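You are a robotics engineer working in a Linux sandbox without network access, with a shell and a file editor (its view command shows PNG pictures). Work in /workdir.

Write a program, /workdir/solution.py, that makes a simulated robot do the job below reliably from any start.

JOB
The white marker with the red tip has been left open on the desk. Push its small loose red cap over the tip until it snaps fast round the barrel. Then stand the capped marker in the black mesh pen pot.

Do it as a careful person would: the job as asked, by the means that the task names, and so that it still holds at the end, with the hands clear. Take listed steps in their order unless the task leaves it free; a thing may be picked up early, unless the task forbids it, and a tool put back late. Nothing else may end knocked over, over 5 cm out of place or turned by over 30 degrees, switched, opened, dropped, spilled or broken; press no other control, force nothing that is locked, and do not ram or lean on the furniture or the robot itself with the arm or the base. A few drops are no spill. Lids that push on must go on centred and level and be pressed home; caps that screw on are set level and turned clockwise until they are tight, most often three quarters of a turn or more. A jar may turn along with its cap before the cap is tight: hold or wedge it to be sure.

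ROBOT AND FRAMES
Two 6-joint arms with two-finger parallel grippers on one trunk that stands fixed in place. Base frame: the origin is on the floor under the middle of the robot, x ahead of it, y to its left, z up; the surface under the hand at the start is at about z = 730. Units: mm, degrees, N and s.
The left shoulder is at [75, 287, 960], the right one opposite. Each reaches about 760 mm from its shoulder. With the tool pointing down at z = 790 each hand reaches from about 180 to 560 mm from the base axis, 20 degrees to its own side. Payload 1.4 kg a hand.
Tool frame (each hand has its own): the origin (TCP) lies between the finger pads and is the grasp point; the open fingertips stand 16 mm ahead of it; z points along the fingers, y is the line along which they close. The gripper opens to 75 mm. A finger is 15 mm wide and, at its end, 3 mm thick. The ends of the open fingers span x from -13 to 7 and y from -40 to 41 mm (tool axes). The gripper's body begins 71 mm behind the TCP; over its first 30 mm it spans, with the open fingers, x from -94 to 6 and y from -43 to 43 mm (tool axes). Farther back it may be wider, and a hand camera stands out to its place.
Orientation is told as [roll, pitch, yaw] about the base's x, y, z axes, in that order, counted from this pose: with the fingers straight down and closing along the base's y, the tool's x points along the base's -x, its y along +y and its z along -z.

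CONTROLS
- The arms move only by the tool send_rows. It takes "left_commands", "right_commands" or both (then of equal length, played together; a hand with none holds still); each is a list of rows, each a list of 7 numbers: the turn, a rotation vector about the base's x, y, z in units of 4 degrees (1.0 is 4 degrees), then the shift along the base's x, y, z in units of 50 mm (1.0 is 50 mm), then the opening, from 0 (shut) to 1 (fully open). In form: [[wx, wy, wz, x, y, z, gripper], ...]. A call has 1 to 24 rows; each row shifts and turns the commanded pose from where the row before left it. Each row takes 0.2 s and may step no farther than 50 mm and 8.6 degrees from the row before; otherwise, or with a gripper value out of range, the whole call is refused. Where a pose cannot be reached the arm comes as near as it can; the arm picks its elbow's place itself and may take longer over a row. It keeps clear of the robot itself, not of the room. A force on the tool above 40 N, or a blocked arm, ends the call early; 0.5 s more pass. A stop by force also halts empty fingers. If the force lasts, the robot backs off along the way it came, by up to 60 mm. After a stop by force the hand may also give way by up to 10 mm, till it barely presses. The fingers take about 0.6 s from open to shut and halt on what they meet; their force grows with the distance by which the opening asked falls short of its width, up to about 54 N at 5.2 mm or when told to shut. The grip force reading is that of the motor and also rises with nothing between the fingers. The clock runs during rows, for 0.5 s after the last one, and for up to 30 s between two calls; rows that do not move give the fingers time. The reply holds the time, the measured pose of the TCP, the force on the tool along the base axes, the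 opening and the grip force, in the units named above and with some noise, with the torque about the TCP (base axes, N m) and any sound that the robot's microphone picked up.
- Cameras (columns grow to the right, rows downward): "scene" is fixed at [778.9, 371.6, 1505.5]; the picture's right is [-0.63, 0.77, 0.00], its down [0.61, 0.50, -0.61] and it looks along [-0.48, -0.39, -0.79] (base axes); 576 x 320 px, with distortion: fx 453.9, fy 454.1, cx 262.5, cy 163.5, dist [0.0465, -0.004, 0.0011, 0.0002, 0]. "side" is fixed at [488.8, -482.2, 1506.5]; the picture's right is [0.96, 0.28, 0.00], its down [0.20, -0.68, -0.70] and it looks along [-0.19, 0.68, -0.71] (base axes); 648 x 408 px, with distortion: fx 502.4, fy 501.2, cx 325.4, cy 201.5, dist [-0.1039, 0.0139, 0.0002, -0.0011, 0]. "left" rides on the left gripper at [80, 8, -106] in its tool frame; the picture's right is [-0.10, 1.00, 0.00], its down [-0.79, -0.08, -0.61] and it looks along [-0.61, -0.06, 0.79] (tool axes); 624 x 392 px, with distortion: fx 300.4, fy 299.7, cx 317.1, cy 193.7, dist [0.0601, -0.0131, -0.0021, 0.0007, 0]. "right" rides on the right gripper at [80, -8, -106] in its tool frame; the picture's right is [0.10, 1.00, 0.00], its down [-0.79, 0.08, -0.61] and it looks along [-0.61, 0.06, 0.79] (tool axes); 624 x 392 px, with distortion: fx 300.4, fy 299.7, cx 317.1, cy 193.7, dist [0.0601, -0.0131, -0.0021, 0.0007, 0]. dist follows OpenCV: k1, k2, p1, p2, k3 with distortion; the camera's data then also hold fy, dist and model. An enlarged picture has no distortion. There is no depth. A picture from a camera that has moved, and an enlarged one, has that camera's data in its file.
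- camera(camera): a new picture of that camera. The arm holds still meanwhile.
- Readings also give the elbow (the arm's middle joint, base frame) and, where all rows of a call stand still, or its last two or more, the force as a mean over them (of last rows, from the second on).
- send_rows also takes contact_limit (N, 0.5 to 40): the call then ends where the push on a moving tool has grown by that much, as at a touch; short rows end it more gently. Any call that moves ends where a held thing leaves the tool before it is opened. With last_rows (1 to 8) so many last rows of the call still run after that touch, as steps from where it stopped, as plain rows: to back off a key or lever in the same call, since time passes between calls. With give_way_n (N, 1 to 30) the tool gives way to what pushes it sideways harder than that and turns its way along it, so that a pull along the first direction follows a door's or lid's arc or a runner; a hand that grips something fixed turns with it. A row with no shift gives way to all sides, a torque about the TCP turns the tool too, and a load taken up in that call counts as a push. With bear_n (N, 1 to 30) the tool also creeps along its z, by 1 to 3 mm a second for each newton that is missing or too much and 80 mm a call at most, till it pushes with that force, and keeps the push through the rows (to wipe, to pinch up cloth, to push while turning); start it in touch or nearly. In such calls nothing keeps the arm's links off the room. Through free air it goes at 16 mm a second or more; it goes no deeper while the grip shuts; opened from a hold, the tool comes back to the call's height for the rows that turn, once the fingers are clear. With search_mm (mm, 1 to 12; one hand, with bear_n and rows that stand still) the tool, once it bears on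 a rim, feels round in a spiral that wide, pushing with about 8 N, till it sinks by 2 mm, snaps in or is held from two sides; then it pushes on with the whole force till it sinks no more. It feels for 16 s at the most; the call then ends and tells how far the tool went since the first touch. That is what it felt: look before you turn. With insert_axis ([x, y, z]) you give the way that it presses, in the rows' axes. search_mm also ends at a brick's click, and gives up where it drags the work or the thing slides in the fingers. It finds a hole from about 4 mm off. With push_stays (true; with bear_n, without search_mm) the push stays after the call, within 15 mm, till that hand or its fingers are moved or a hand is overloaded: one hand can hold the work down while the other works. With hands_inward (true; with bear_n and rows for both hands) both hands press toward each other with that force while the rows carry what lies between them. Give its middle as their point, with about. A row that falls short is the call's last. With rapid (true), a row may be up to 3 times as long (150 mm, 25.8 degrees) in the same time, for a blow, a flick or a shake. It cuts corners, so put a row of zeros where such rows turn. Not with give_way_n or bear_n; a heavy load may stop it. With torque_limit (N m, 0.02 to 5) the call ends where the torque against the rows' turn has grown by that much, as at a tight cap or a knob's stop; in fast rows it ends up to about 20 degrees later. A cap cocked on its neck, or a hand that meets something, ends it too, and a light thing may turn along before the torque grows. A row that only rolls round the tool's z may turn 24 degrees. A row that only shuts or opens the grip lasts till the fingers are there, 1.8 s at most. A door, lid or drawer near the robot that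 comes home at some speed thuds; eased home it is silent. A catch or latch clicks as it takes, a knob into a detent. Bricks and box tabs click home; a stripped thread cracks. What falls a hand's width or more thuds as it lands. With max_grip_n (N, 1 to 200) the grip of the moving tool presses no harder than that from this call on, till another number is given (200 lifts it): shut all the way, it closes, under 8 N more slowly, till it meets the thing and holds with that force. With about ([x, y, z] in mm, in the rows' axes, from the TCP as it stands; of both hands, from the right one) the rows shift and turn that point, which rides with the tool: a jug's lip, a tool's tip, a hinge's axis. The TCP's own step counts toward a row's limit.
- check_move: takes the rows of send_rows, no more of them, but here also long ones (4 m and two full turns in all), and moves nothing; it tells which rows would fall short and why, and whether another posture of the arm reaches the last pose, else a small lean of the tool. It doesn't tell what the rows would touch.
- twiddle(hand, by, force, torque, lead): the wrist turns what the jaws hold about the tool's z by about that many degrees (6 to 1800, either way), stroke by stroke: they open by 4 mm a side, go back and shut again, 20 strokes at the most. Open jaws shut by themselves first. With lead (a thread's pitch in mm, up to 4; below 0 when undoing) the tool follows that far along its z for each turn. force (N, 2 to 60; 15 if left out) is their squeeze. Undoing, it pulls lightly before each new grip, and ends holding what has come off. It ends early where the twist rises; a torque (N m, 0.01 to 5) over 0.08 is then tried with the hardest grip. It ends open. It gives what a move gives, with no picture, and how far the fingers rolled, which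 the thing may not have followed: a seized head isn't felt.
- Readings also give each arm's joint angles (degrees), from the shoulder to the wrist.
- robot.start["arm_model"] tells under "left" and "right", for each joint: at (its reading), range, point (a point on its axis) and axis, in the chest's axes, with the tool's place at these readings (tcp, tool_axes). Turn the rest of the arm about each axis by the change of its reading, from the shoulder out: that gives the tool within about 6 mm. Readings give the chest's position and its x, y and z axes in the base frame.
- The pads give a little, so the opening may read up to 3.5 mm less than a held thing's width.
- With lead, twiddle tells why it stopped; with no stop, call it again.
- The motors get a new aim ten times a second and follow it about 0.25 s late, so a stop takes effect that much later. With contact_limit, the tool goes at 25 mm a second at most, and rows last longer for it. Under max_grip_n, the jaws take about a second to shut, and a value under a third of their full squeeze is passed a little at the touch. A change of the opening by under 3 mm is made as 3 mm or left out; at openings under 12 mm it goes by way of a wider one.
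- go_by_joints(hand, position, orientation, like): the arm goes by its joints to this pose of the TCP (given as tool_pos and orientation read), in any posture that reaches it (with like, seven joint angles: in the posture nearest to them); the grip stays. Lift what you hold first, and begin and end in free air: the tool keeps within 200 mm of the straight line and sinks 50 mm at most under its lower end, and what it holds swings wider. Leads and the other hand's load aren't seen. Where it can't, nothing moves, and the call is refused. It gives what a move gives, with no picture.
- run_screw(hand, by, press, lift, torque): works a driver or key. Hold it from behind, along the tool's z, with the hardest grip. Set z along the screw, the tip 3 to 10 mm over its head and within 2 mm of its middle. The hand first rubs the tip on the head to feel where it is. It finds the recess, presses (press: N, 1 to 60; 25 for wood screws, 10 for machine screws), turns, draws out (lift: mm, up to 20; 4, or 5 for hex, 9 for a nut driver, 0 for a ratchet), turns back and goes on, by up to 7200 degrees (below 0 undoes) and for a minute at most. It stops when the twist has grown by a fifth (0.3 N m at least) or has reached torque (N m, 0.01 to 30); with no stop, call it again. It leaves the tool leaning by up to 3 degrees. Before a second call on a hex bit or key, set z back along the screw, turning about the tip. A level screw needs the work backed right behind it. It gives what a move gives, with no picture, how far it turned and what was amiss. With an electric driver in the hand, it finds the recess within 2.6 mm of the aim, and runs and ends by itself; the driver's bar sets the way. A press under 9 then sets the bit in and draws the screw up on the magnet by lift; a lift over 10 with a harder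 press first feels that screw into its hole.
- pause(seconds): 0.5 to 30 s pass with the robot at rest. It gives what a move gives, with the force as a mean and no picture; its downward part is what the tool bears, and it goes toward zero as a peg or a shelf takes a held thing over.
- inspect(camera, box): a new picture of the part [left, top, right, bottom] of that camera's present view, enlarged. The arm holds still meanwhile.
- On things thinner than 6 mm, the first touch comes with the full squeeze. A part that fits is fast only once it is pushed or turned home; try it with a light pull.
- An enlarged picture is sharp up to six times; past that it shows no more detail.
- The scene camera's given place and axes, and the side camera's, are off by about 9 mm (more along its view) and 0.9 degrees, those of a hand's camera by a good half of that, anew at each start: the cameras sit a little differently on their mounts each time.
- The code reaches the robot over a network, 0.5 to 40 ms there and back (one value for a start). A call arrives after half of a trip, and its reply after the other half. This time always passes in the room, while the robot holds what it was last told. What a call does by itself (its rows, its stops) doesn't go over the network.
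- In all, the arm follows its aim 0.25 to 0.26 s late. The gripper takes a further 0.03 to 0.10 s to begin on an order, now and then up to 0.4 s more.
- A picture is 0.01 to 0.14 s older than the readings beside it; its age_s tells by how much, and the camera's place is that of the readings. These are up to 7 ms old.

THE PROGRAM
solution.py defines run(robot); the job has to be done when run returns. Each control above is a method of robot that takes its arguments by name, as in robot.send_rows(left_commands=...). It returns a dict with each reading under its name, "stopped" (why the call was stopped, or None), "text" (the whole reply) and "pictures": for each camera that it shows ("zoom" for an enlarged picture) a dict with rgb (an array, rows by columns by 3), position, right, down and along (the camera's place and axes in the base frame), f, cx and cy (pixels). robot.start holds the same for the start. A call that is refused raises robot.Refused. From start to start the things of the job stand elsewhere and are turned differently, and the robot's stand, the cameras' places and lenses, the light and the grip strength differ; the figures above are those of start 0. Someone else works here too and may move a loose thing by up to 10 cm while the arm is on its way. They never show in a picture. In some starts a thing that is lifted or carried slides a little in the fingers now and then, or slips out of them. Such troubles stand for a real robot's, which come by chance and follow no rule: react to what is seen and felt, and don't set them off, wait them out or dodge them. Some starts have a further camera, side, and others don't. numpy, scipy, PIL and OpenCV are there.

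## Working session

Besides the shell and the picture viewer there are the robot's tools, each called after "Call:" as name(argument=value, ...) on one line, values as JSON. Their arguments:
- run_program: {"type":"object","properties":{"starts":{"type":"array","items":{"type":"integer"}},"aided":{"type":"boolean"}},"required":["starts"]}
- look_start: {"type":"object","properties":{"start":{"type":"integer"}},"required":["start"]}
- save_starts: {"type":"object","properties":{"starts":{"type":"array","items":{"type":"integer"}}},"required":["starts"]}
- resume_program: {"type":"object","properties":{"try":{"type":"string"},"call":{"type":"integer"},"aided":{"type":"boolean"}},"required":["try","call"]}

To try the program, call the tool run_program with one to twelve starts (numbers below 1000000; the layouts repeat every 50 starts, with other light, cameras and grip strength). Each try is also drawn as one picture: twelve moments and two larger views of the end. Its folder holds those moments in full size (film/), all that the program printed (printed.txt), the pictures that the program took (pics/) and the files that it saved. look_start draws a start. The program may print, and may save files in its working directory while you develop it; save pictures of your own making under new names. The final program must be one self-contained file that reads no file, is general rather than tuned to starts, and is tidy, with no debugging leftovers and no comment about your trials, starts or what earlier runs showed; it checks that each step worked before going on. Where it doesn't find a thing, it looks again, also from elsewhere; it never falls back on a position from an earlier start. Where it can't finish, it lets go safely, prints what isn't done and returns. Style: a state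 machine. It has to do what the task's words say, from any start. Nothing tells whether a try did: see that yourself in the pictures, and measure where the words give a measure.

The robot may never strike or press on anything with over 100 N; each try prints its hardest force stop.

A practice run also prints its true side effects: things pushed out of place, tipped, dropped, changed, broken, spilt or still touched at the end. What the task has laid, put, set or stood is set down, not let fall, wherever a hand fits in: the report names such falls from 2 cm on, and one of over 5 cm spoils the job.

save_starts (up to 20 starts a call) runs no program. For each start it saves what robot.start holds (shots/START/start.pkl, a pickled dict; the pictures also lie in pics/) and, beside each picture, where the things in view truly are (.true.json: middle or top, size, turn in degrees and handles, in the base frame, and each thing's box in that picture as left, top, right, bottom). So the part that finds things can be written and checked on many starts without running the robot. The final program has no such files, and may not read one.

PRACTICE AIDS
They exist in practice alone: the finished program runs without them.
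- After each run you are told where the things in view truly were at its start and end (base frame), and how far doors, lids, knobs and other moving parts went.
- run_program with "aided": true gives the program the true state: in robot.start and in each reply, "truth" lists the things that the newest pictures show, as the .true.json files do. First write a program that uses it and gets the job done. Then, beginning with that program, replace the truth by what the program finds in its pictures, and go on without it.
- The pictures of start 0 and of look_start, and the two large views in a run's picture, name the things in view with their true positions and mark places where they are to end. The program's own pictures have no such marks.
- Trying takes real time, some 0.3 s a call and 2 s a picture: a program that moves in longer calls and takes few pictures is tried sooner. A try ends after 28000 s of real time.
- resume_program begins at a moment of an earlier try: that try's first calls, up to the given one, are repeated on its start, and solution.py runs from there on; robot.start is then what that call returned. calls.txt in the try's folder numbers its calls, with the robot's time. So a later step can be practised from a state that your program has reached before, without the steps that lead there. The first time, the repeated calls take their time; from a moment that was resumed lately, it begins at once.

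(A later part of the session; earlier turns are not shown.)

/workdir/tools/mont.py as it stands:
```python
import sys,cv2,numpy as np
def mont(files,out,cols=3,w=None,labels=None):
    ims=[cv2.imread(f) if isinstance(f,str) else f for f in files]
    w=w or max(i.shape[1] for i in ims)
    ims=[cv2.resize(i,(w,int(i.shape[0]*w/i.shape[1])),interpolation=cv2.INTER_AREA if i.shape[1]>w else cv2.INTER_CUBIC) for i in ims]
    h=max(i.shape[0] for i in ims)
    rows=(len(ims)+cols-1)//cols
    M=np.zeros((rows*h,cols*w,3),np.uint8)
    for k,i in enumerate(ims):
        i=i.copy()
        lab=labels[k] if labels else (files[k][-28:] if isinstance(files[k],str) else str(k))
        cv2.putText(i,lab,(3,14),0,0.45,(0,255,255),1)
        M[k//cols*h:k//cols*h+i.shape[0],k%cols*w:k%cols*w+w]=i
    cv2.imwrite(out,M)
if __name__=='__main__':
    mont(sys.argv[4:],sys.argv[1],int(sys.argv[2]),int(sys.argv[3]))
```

View /workdir/viz/a.png

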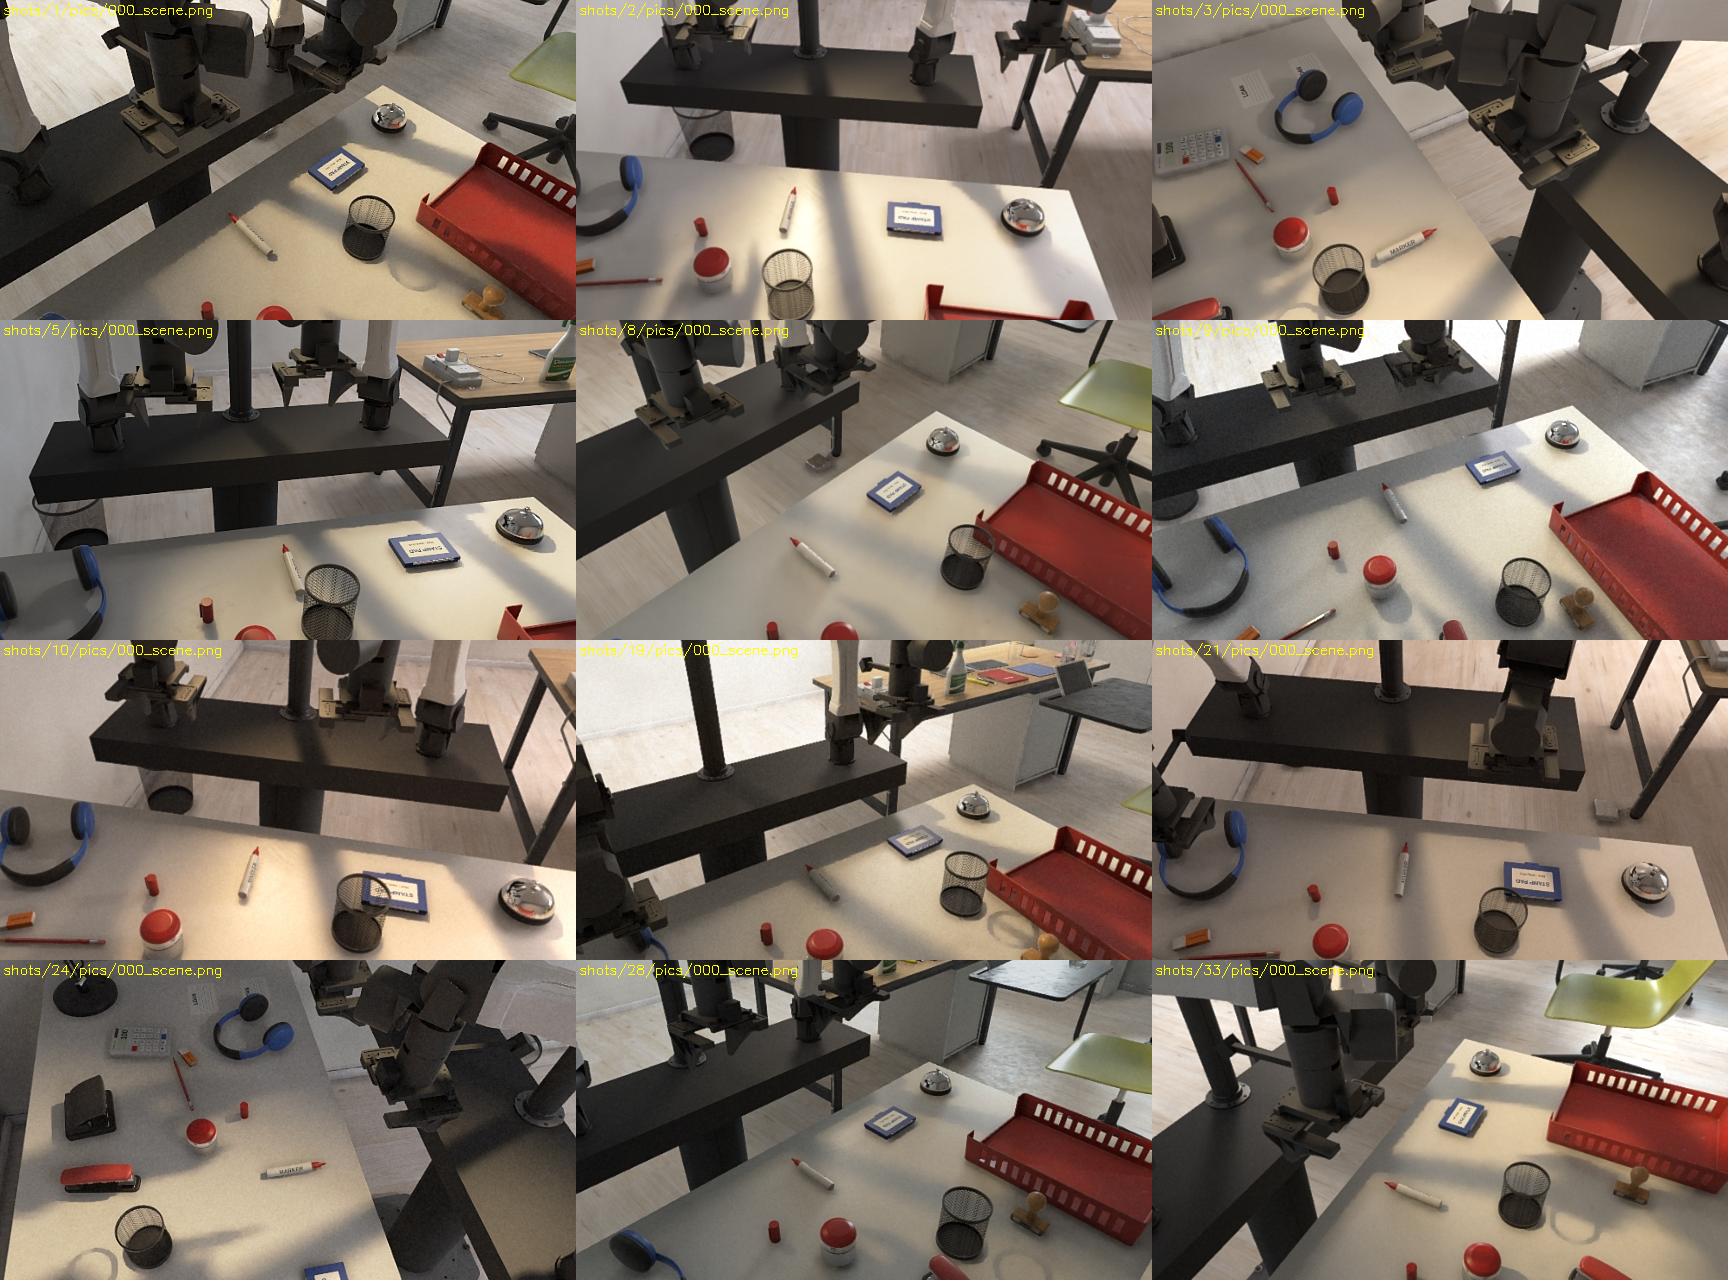

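View /workdir/viz/b.png

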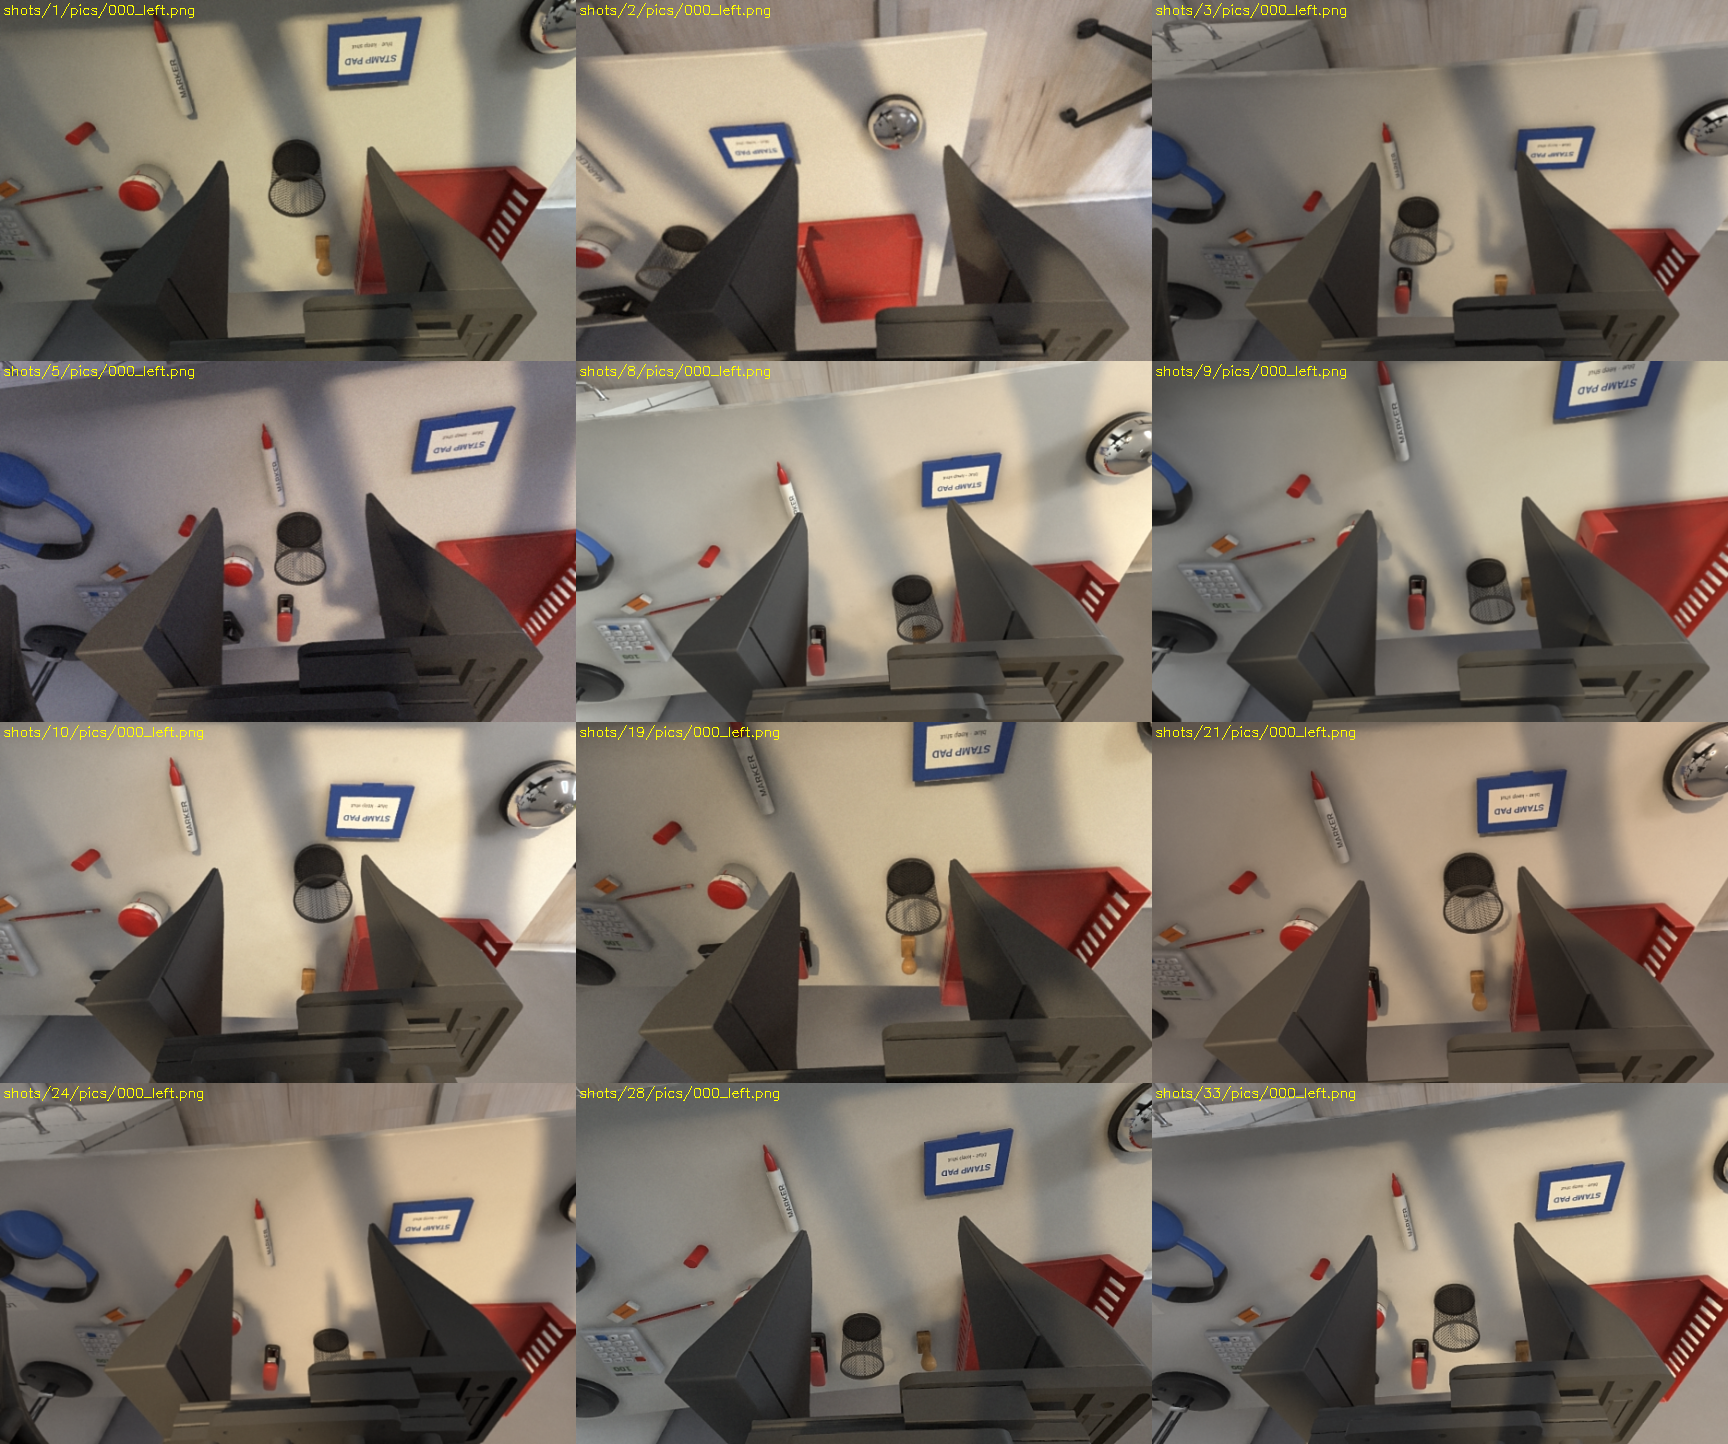

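```bash
cd /workdir; cat > tools/base.py <<'E'
import pickle, time
import numpy as np, cv2
from scipy.spatial.transform import Rotation as Rot
from scipy.optimize import least_squares
R0=np.diag([-1.0,1.0,-1.0])
def unit(v):
    v=np.asarray(v,float); return v/np.linalg.norm(v)
def rpy2R(o): return Rot.from_euler('xyz',o,degrees=True).as_matrix()@R0
def R2rpy(R): return Rot.from_matrix(R@R0.T).as_euler('xyz',degrees=True)
def rv(v): return Rot.from_rotvec(np.asarray(v,float),degrees=True).as_matrix()
def tov(R): return Rot.from_matrix(R).as_rotvec(degrees=True)
J=[0,1,3,4,5,6]
class Kin:
    def __init__(s,start,h):
        m=start['arm_model'][h]
        C=np.array(start['chest axes']).T; c=np.array(start['chest position'])
        s.at=np.array(m['at'])[J]; s.rng=np.array(m['range'])[J]
        s.pt=np.array(m['point'])[J]@C.T+c; s.ax=np.array([unit(a) for a in np.array(m['axis'])[J]@C.T])
        s.p=C@np.array(m['tcp'])+c; s.R=C@Rot.from_matrix(np.array(m['tool_axes']).T).as_matrix()
    def fk(s,q,full=False):
        R=np.eye(3); t=np.zeros(3); pts=[];axs=[]
        for k in range(6):
            pts.append(R@s.pt[k]+t); axs.append(R@s.ax[k])
            Q=rv(s.ax[k]*(q[k]-s.at[k]))
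            t=R@(s.pt[k]-Q@s.pt[k])+t; R=R@Q
        if full: return R@s.p+t,R@s.R,np.array(pts),np.array(axs)
        return R@s.p+t,R@s.R
    def ik(s,p,R,q0=None,margin=0):
        q=np.array(s.at if q0 is None else q0,float)
        for it in range(60):
            pp,RR,pts,axs=s.fk(q,True)
            e=np.r_[p-pp,np.radians(tov(R@RR.T))*200]
            if np.linalg.norm(e)<0.05: break
            Jm=np.r_[np.cross(axs,pp-pts).T,axs.T*200]
            dq=np.degrees(np.linalg.solve(Jm.T@Jm+100*np.eye(6),Jm.T@e))
            dq*=min(1,20/np.abs(dq).max())
            q=np.clip(q+dq,s.rng[:,0]+margin,s.rng[:,1]-margin)
        return q,np.linalg.norm(e)
def project(pic,P):
    P=np.atleast_2d(P)-pic['position']
    x=P@pic['right']/(P@pic['along']); y=P@pic['down']/(P@pic['along'])
    if 'dist' in pic:
        k1,k2,p1,p2,k3=pic['dist']; r2=x*x+y*y; g=1+k1*r2+k2*r2*r2+k3*r2**3
        x,y=x*g+2*p1*x*y+p2*(r2+2*x*x),y*g+p1*(r2+2*y*y)+2*p2*x*y
    return np.c_[pic['f']*x+pic['cx'],pic.get('fy',pic['f'])*y+pic['cy']]
class X:
    def __init__(s,robot):
        s.r=robot; s.last=robot.start; s.g={h:min(1,robot.start[h+'_finger_gap']/75) for h in('left','right')}; s.log=[]
    def pose(s,h): return np.array(s.last[h+'_tool_pos']),rpy2R(s.last[h+'_orientation'])
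    def show(s,h,tag=''):
        l=s.last
        print(tag,h,'t',l['t'],'pos',l[h+'_tool_pos'],'ori',l[h+'_orientation'],'F',l[h+'_wrist_force'],'gap',l[h+'_finger_gap'],l[h+'_finger_force'],'q',l[h+'_joint angles'],'STOP' if l['stopped'] else '',l['stopped'] or '')
    def rows(s,h,rows,**kw):
        s.last=s.r.send_rows(**{h+'_commands':[[float(x) for x in r] for r in rows]},**kw); return s.last
    def rel(s,h,d,w=(0,0,0),step=30,astep=7,n=None,**kw):
        d=np.array(d,float); w=np.array(w,float)
        n=n or int(max(1,np.ceil(np.linalg.norm(d)/step),np.ceil(np.linalg.norm(w)/astep)))
        rows=[list(w/n/4)+list(d/n/50)+[s.g[h]]]*n
        for i in range(0,n,24):
            s.rows(h,rows[i:i+24],**kw)
            if s.last['stopped']: break
        return s.last
    def go(s,h,p,R=None,it=1,**kw):
        for i in range(it):
            p0,Rc=s.pose(h)
            s.rel(h,np.array(p)-p0,tov(R@Rc.T) if R is not None else (0,0,0),**kw)
        return s.last
    def grip(s,h,g,**kw):
        s.g[h]=g; return s.rows(h,[[0]*6+[g]],**kw)
    def cam(s,c,tag=''):
        r=s.r.camera(camera=c); s.log.append((tag,c,r)); s.save(); return r['pictures'][c]
    def zoom(s,c,box,tag=''):
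        r=s.r.inspect(camera=c,box=[int(b) for b in box]); s.log.append((tag,c,r)); s.save(); return r['pictures']['zoom']
    def save(s):
        pickle.dump([(a,b,dict(c)) for a,b,c in s.log],open('log.pkl','wb'))
def truth(r,name):
    return [t for t in r['truth'] if t['name']==name][0]
E
cat > tools/e1.py <<'E'
def run(robot):
    x=X(robot)
    print(type(robot.start), robot.start.keys(), robot.start['truth'])
    cap=np.array([400,-132,750.]); mk=np.array([317,29,739.]); pot=np.array([565,198,779.])
    for c in ('scene','side'):
        pic=robot.start['pictures'][c]
        for P,w in((cap,48),(mk,60)):
            u,v=project(pic,P)[0]
            z=x.zoom(c,[u-w,v-w*.6,u+w,v+w*.6])
            print({a:(b if a!='rgb' else b.shape) for a,b in z.items()})
    print(x.log[-1][2].keys(), x.log[-1][2]['text'])
    t=time.time()
    x.go('right',cap+[0,0,80],rpy2R([0,0,0])); x.show('right'); print(time.time()-t,x.last.keys(),x.last['pictures'].keys(),x.last['text'])
    x.rel('right',[0,0,0]); x.show('right')
    x.rel('right',[0,0,0]); x.show('right')
    x.rel('right',[0,0,0]); x.show('right')
    for d in ([2,0,0],[2,0,0],[2,0,0],[-2,0,0],[-2,0,0],[-2,0,0],[0,2,0],[0,2,0],[0,2,0],[0,-2,0],[0,-2,0],[0,-2,0],[0,0,2],[0,0,2],[0,0,2],[0,0,-2],[0,0,-2],[0,0,-2]):
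        x.rel('right',d); x.show('right',d)
    pic=x.cam('right')
    u,v=project(pic,cap)[0]
    x.zoom('right',[u-60,v-60,u+60,v+60])
    x.go('left',mk+[0,0,80],rpy2R([0,0,0])); x.show('left')
    pic=x.cam('left')
    u,v=project(pic,mk+[-45,0,0])[0]
    x.zoom('left',[u-60,max(0,v-60),u+60,v+60])
    x.cam('scene');x.cam('side')
    for g in (0.5,0.25,0):
        x.grip('left',g); x.show('left'); x.cam('left')
E
cat tools/base.py tools/e1.py > solution.py
```

```text
(no output)
```

Call:
run_program(starts=[0], aided=true)

```text
start 0: the program ran to its end; ended at 23 s after 39 calls; force stops 0; side effects: none; picture: runs/004_start0/film.png
truly, at the start (base frame, mm): marker middle [317.0, 29.0, 739.0], turned -90.0 degrees; pen pot middle [565.0, 198.0, 779.0], turned -112.0 degrees; marker cap middle [400.0, -132.0, 750.0], turned -90.0 degrees; ink pad lid middle [310.0, 290.0, 742.0], turned to -0.0 degrees (shut 0.0, open 170.0); ink pad middle [314.0, 290.0, 735.0], turned -90.0 degrees; dial middle [500.0, -70.0, 778.0], turned to 0.0 degrees (shut 0.0, open 355.0); kitchen timer middle [500.0, -70.0, 747.0], turned -90.0 degrees; headphones middle [350.0, -370.0, 767.0], turned -70.0 degrees; pencil middle [530.0, -250.0, 734.0], turned -80.0 degrees; eraser middle [510.0, -330.0, 736.0], turned -65.0 degrees
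truly, at the end (base frame, mm): marker middle [317.0, 29.0, 739.0], turned -90.0 degrees; pen pot middle [565.0, 198.0, 779.0], turned -112.0 degrees; marker cap middle [400.0, -132.0, 750.0], turned -90.0 degrees; dial middle [500.0, -70.0, 778.0], turned to 0.0 degrees (shut 0.0, open 355.0); kitchen timer middle [500.0, -70.0, 747.0], turned -90.0 degrees; pencil middle [530.0, -250.0, 734.0], turned -80.0 degrees; eraser middle [510.0, -330.0, 736.0], turned -65.0 degrees; ink pad lid middle [310.0, 290.0, 742.0], turned to -0.0 degrees (shut 0.0, open 170.0); ink pad middle [314.0, 290.0, 735.0], turned -90.0 degrees; headphones middle [350.0, -370.0, 767.0], turned -70.0 degrees; hole punch lever middle [730.0, -191.0, 788.0], turned to -0.0 degrees (shut 0.0, open 16.0); stapler arm middle [711.0, -10.0, 771.0], turned to -0.0 degrees (shut 0.0, open 9.0); stapler middle [710.0, -10.0, 746.0], turned -10.0 degrees; calculator middle [620.0, -400.0, 740.0], turned -98.0 degrees; hole punch middle [740.0, -190.0, 749.0], turned -85.0 degrees; loan card middle [450.0, -550.0, 730.0], turned -90.0 degrees
truly, parts that move: ink pad lid turns from 0 (shut) to 170 (open) degrees: -0 at the start, -0 to -0 on the way, -0 at the end; dial turns from 0 (shut) to 355 (open) degrees: 0 at the start, 0 to 0 on the way, 0 at the end; hole punch lever turns from 0 (shut) to 16 (open) degrees: -0 at the start, -0 to -0 on the way, -0 at the end; stapler arm turns from 0 (shut) to 9 (open) degrees: -0 at the start, -0 to -0 on the way, -0 at the end
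]  
[-2, 0, 0] right t 8.9 pos [400.3, -132.9, 828.7] ori [-0.6, 0.2, 0.1] F [3.7, 1.9, 0.1] gap 75.0 0.1 q [23.6, 39.3, 0.0, 86.7, 54.5, 90.4, 23.6]  
[0, 2, 0] right t 9.6 pos [399.7, -132.6, 828.6] ori [-0.6, 0.3, 0.1] F [0.7, -0.1, 0.0] gap 75.0 0.0 q [23.7, 39.3, 0.0, 86.7, 54.5, 90.4, 23.6]  
[0, 2, 0] right t 10.4 pos [399.2, -131.7, 828.6] ori [-0.6, 0.3, 0.2] F [-0.4, -1.0, -0.3] gap 75.0 0.0 q [23.9, 39.3, 0.0, 86.7, 54.5, 90.4, 23.7]  
[0, 2, 0] right t 11.1 pos [399.0, -130.1, 828.9] ori [-0.6, 0.2, 0.2] F [-2.6, -1.5, -0.9] gap 75.0 0.0 q [24.1, 39.4, 0.0, 86.6, 54.5, 90.4, 23.9]  
[0, -2, 0] right t 11.8 pos [399.4, -130.4, 828.9] ori [-0.5, 0.2, 0.2] F [-0.4, 0.4, 0.1] gap 75.0 0.1 q [24.1, 39.3, 0.0, 86.6, 54.5, 90.4, 23.9]  
[0, -2, 0] right t 12.6 pos [399.8, -131.4, 829.0] ori [-0.5, 0.2, 0.1] F [1.4, 0.7, -0.6] gap 75.0 0.1 q [23.9, 39.3, 0.0, 86.6, 54.5, 90.4, 23.8]  
[0, -2, 0] right t 13.3 pos [399.9, -132.1, 829.1] ori [-0.5, 0.2, 0.0] F [2.1, 1.4, -1.1] gap 75.0 0.0 q [23.8, 39.3, 0.0, 86.6, 54.5, 90.4, 23.8]  
[0, 0, 2] right t 14.1 pos [399.8, -132.1, 829.2] ori [-0.6, 0.2, 0.0] F [3.5, 0.7, 0.1] gap 75.0 0.0 q [23.8, 39.3, 0.0, 86.6, 54.5, 90.4, 23.8]  
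[0, 0, 2] right t 14.8 pos [399.4, -132.4, 829.3] ori [-0.6, 0.4, 0.0] F [-2.2, 0.0, -0.4] gap 75.0 0.1 q [23.8, 39.3, 0.0, 86.6, 54.7, 90.4, 23.8]  
[0, 0, 2] right t 15.5 pos [398.3, -132.9, 829.9] ori [-0.7, 0.6, 0.1] F [-2.9, -1.4, -2.2] gap 75.0 0.1 q [23.8, 39.3, 0.0, 86.6, 55.0, 90.4, 23.7]  
[0, 0, -2] right t 16.2 pos [398.7, -133.2, 829.8] ori [-0.7, 0.6, 0.0] F [0.8, 0.5, -0.7] gap 75.0 0.0 q [23.7, 39.2, 0.0, 86.6, 55.0, 90.4, 23.7]  
[0, 0, -2] right t 17.0 pos [398.9, -132.9, 829.7] ori [-0.7, 0.5, 0.0] F [-1.6, -0.7, -0.3] gap 75.0 0.0 q [23.7, 39.3, 0.0, 86.6, 54.9, 90.4, 23.7]  
[0, 0, -2] right t 17.7 pos [400.4, -132.7, 829.5] ori [-0.5, 0.2, 0.0] F [3.7, 1.3, 0.9] gap 75.0 0.0 q [23.7, 39.2, 0.0, 86.6, 54.5, 90.4, 23.7]  
 left t 19.9 pos [315.2, 31.3, 821.6] ori [-0.1, 0.2, 0.0] F [-4.6, 5.9, 0.8] gap 75.0 0.0 q [41.8, 36.2, 0.0, 93.6, 50.3, 89.8, 41.8]  
 left t 21.2 pos [315.1, 30.9, 821.6] ori [-0.1, 0.2, 0.1] F [-2.8, 3.0, 1.2] gap 38.0 0.0 q [41.9, 36.2, 0.0, 93.6, 50.2, 89.8, 42.0]  
 left t 22.2 pos [315.2, 30.9, 821.6] ori [-0.1, 0.2, 0.1] F [-2.9, 3.2, 1.4] gap 19.0 0.0 q [41.9, 36.2, 0.0, 93.6, 50.2, 89.8, 42.0]  
 left t 23.2 pos [315.3, 30.9, 821.6] ori [-0.1, 0.2, 0.1] F [-3.4, 2.2, 0.1] gap 0.0 41.8 q [41.8, 36.2, 0.0, 93.6, 50.2, 89.8, 42.0]
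```

```bash
cd /workdir; ls runs runs/*0 runs/*0/pics; cat runs/004_start0/printed.txt | cut -c1-900 | head -60; head runs/004_start0/calls.txt
```

```text
runs:
004_start0

runs/004_start0:
calls.txt
film
film.png
log.pkl
pics
printed.txt
solution.py

runs/004_start0/pics:
000_left.json
000_left.png
000_right.json
000_right.png
000_scene.json
000_scene.png
000_side.json
000_side.png
001_zoom.json
001_zoom.png
002_zoom.json
002_zoom.png
003_zoom.json
003_zoom.png
004_zoom.json
004_zoom.png
030_right.json
030_right.png
031_zoom.json
031_zoom.png
033_left.json
033_left.png
034_zoom.json
034_zoom.png
035_scene.json
035_scene.png
036_side.json
036_side.png
038_left.json
038_left.png
040_left.json
040_left.png
042_left.json
042_left.png
<class 'dict'> dict_keys(['stopped', 'text', 't', 'left_tool_pos', 'left_orientation', 'left_wrist_force', 'left_torque', 'left_finger_gap', 'left_finger_force', 'left_joint angles', 'left_elbow', 'right_tool_pos', 'right_orientation', 'right_wrist_force', 'right_torque', 'right_finger_gap', 'right_finger_force', 'right_joint angles', 'right_elbow', 'chest position', 'chest axes', 'truth', 'pictures', 'arm_model']) [{'name': 'marker', 'centre': [317.0, 29.0, 739.0], 'size': [18.0, 18.0, 127.0], 'yaw': -90.0, 'tilt': 90, 'foot_top_z': [726.0, 752.0]}, {'name': 'pen pot', 'centre': [565.0, 198.0, 779.0], 'size': [80.0, 80.0, 98.0], 'yaw': -112.0, 'tilt': 0, 'foot_top_z': [730.0, 828.0]}, {'name': 'marker cap', 'centre': [400.0, -132.0, 750.0], 'size': [21.0, 18.0, 40.0], 'yaw': -90.0, 'tilt': 0, 'foot_top_z': [730.0, 770.0]}, {'name': 'ink pad lid', 'centre': [310.0, 290.0, 742.0], 'handle
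{'position': array([ 778.9,  371.6, 1505.5]), 'right': array([-0.6327,  0.7744,  0.    ]), 'down': array([ 0.6109,  0.4992, -0.6145]), 'along': array([-0.4758, -0.3888, -0.7889]), 'f': 2550.2, 'cx': 682.9, 'cy': 210.3, 'age_s': 0.032, 'rgb': (320, 576, 3)}
{'position': array([ 778.9,  371.6, 1505.5]), 'right': array([-0.6327,  0.7744,  0.    ]), 'down': array([ 0.6109,  0.4992, -0.6145]), 'along': array([-0.4758, -0.3888, -0.7889]), 'f': 2017.6, 'cx': 232.5, 'cy': 126.7, 'age_s': 0.052, 'rgb': (320, 576, 3)}
{'position': array([ 488.8, -482.2, 1506.5]), 'right': array([0.9613, 0.2756, 0.    ]), 'down': array([ 0.1962, -0.6842, -0.7024]), 'along': array([-0.1936,  0.6752, -0.7118]), 'f': 3332.8, 'cx': 278.6, 'cy': -948.0, 'age_s': 0.037, 'rgb': (411, 648, 3)}
{'position': array([ 488.8, -482.2, 1506.5]), 'right': array([0.9613, 0.2756, 0.    ]), 'down': array([ 0.1962, -0.6842, -0.7024]), 'along': array([-0.1936,  0.6752, -0.7118]), 'f': 2692.6, 'cx': 396.2, 'cy': -246.1, 'age_s': 0.034, 'rgb': (411, 648, 3)}
dict_keys(['stopped', 'text', '5.36 times; it has an f, cx and cy of its own', 'truth', 'pictures']) 5.36 times; it has an f, cx and cy of its own
 right t 2.3 pos [398.7, -132.9, 833.2] ori [-0.4, -0.1, -0.1] F [-7.8, -3.2, 1.8] gap 75.0 0.0 q [23.8, 38.3, 0.0, 87.2, 54.6, 90.4, 23.9]  
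1.2792816162109375 dict_keys(['stopped', 'text', 't', 'left_tool_pos', 'left_orientation', 'left_wrist_force', 'left_torque', 'left_finger_gap', 'left_finger_force', 'left_joint angles', 'left_elbow', 'right_tool_pos', 'right_orientation', 'right_wrist_force', 'right_torque', 'right_finger_gap', 'right_finger_force', 'right_joint angles', 'right_elbow', "right joints allow a turn about the tool's z of", 'chest position', 'chest axes', 'truth', 'pictures']) dict_keys([]) t: 2.3
left_tool_pos: [249.7, 108.7, 1019.4]
left_orientation: [-0.5, 0.1, -0.1]
left_wrist_force: [-0.9, 0.5, 0.9]
left_torque: [0.0, 0.03, 0.01]
left_finger_gap: 75.0
left_finger_force: 0.0
left_joint angles: [39.1, 6.9, 0.0, 88.3, 84.6, 89.6, 39.0]
left_elbow: [99.9, 267.0, 1222.0]
right_tool_pos: [398.7, -132.9, 833.2]
right_orientation: [-0.4, -0.1, -0.1]
right_wrist_force: [-7.8, -3.2, 1.8]
right_torque: [-0.05, 0.03, -0.08]
right_finger_gap: 75.0
right_finger_force: 0.0
right_joint angles: [23.8, 38.3, 0.0, 87.2, 54.6, 90.4, 23.9]
right_elbow: [227.9, -225.9, 1167.0]
right joints allow a turn about the tool's z of: [90.0, -150.0]
chest position: [0.2, -0.1, 960.0]
chest axes: [[1.0, 0.0, 0.0], [0.0, 1.0, 0.0], [0.0, 0.0, 1.0]]
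 right t 3.0 pos [398.8, -133.1, 833.3] ori [-0.4, -0.1, -0.1] F [-4.7, -1.3, 0.2] gap 75.0 0.1 q [23.7, 38.3, 0.0, 87.2, 54.6, 90.4, 23.8]  
 right t 3.8 pos [398.8, -133.1, 833.3] ori [-0.4, -0.1, -0.1] F [-4.9, -1.9, 0.6] gap 75.0 0.0 q [23.7, 38.3, 0.0, 87.2, 54.6, 90.4, 23.8]  
 right t 4.5 pos [398.9, -133.1, 833.3] ori [-0.4, -0.1, -0.1] F [-5.4, -1.9, 0.2] gap 75.0 0.1 q [23.7, 38.3, 0.0, 87.2, 54.6, 90.4, 23.8]  
[2, 0, 0] right t 5.2 pos [400.8, -132.7, 832.4] ori [-0.4, -0.1, -0.1] F [-4.1, -0.8, 0.2] gap 75.0 0.1 q [23.6, 38.7, 0.0, 86.7, 54.6, 90.4, 23.7]  
[2, 0, 0] right t 6.0 pos [404.0, -132.6, 832.7] ori [-0.3, -0.4, -0.1] F [-5.3, -1.0, 0.5] gap 75.0 0.1 q [23.5, 39.1, 0.0, 86.0, 54.7, 90.4, 23.6]  
[2, 0, 0] right t 6.7 pos [406.1, -131.7, 832.9] ori [-0.2, -0.5, -0.1] F [-5.1, -1.9, -0.3] gap 75.0 0.0 q [23.5, 39.4, 0.0, 85.3, 54.9, 90.4, 23.6]  
[-2, 0, 0] right t 7.4 pos [406.2, -131.7, 832.9] ori [-0.2, -0.6, -0.1] F [-4.5, -1.0, 0.7] gap 75.0 0.1 q [23.5, 39.4, 0.0, 85.3, 54.8, 90.4, 23.6]  
[-2, 0, 0] right t 8.2 pos [404.5, -131.7, 831.9] ori [-0.3, -0.4, 0.0] F [0.4, 0.3, -0.4] gap 75.0 0.0 q [23.6, 39.4, 0.0, 85.7, 54.7, 90.4, 23.6]  
[-2, 0, 0] right t 8.9 pos [400.3, -132.9, 828.7] ori [-0.6, 0.2, 0.1] F [3.7, 1.9, 0.1] gap 75.0 0.1 q [23.6, 39.3, 0.0, 86.7, 54.5, 90.4, 23.6]  
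[0, 2, 0] right t 9.6 pos [399.7, -132.6, 828.6] ori [-0.6, 0.3, 0.1] F [0.7, -0.1, 0.0] gap 75.0 0.0 q [23.7, 39.3, 0.0, 86.7, 54.5, 90.4, 23.6]  
[0, 2, 0] right t 10.4 pos [399.2, -131.7, 828.6] ori [-0.6, 0.3, 0.2] F [-0.4, -1.0, -0.3] gap 75.0 0.0 q [23.9, 39.3, 0.0, 86.7, 54.5, 90.4, 23.7]  
[0, 2, 0] right t 11.1 pos [399.0, -130.1, 828.9] ori [-0.6, 0.2, 0.2] F [-2.6, -1.5, -0.9] gap 75.0 0.0 q [24.1, 39.4, 0.0, 86.6, 54.5, 90.4, 23.9]  
[0, -2, 0] right t 11.8 pos [399.4, -130.4, 828.9] ori [-0.5, 0.2, 0.2] F [-0.4, 0.4, 0.1] gap 75.0 0.1 q [24.1, 39.3, 0.0, 86.6, 54.5, 90.4, 23.9]  
[0, -2, 0] right t 12.6 pos [399.8, -131.4, 829.0] ori [-0.5, 0.2, 0.1] F [1.4, 0.7, -0.6] gap 75.0 0.1 q [23.9, 39.3, 0.0, 86.6, 54.5, 90.4, 23.8]  
[0, -2, 0] right t 13.3 pos [399.9, -132.1, 829.1] ori [-0.5, 0.2, 0.0] F [2.1, 1.4, -1.1] gap 75.0 0.0 q [23.8, 39.3, 0.0, 86.6, 54.5, 90.4, 23.8]  
[0, 0, 2] right t 14.1 pos [399.8, -132.1, 829.2] ori [-0.6, 0.2, 0.0] F [3.5, 0.7, 0.1] gap 75.0 0.0 q [23.8, 39.3, 0.0, 86.6, 54.5, 90.4, 23.8]  
[0, 0, 2] right t 14.8 pos [399.4, -132.4, 829.3] ori [-0.6, 0.4, 0.0] F [-2.2, 0.0, -0.4] gap 75.0 0.1 q [23.8, 39.3, 0.0, 86.6, 54.7, 90.4, 23.8]  
[0, 0, 2] right t 15.5 pos [398.3, -132.9, 829.9] ori [-0.7, 0.6, 0.1] F [-2.9, -1.4, -2.2] gap 75.0 0.1 q [23.8, 39.3, 0.0, 86.6, 55.0, 90.4, 23.7]  
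[0, 0, -2] right t 16.2 pos [398.7, -133.2, 829.8] ori [-0.7, 0.6, 0.0] F [0.8, 0.5, -0.7] gap 75.0 0.0 q [23.7, 39.2, 0.0, 86.6, 55.0, 90.4, 23.7]  
[0, 0, -2] right t 17.0 pos [398.9, -132.9, 829.7] ori [-0.7, 0.5, 0.0] F [-1.6, -0.7, -0.3] gap 75.0 0.0 q [23.7, 39.3, 0.0, 86.6, 54.9, 90.4, 23.7]  
[0, 0, -2] right t 17.7 pos [400.4, -132.7, 829.5] ori [-0.5, 0.2, 0.0] F [3.7, 1.3, 0.9] gap 75.0 0.0 q [23.7, 39.2, 0.0, 86.6, 54.5, 90.4, 23.7]  
 left t 19.9 pos [315.2, 31.3, 821.6] ori [-0.1, 0.2, 0.0] F [-4.6, 5.9, 0.8] gap 75.0 0.0 q [41.8, 36.2, 0.0, 93.6, 50.3, 89.8, 41.8]  
 left t 21.2 pos [315.1, 30.9, 821.6] ori [-0.1, 0.2, 0.1] F [-2.8, 3.0, 1.2] gap 38.0 0.0 q [41.9, 36.2, 0.0, 93.6, 50.2, 89.8, 42.0]  
 left t 22.2 pos [315.2, 30.9, 821.6] ori [-0.1, 0.2, 0.1] F [-2.9, 3.2, 1.4] gap 19.0 0.0 q [41.9, 36.2, 0.0, 93.6, 50.2, 89.8, 42.0]  
 left t 23.2 pos [315.3, 30.9, 821.6] ori [-0.1, 0.2, 0.1] F [-3.4, 2.2, 0.1] gap 0.0 41.8 q [41.8, 36.2, 0.0, 93.6, 50.2, 89.8, 42.0]  
1 0.1 s inspect
2 0.1 s inspect
3 0.1 s inspect
4 0.1 s inspect
5 2.3 s send_rows
6 3.0 s send_rows
7 3.8 s send_rows
8 4.5 s send_rows
9 5.2 s send_rows
10 6.0 s send_rows
```

```bash
cd /workdir; python3 tools/mont.py viz/a.png 3 624 runs/004_start0/pics/0{01,02,03,04,30,31,33,34,35,36,40,42}*.png; cat runs/004_start0/pics/03[14]*.json
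```

```text
{"position": [319.3, -141.0, 935.9], "right": [-0.0965, 0.9953, -0.0088], "down": [0.7897, 0.0819, 0.608], "along": [0.6058, 0.0518, -0.7939], "f": 984.5, "cx": 299.2, "cy": 436.3, "age_s": 0.02}{"position": [235.9, 38.3, 927.6], "right": [0.0969, 0.9953, -0.0011], "down": [0.7899, -0.0762, 0.6085], "along": [0.6056, -0.0598, -0.7935], "f": 1198.7, "cx": 355.8, "cy": 755.2, "age_s": 0.042}
```

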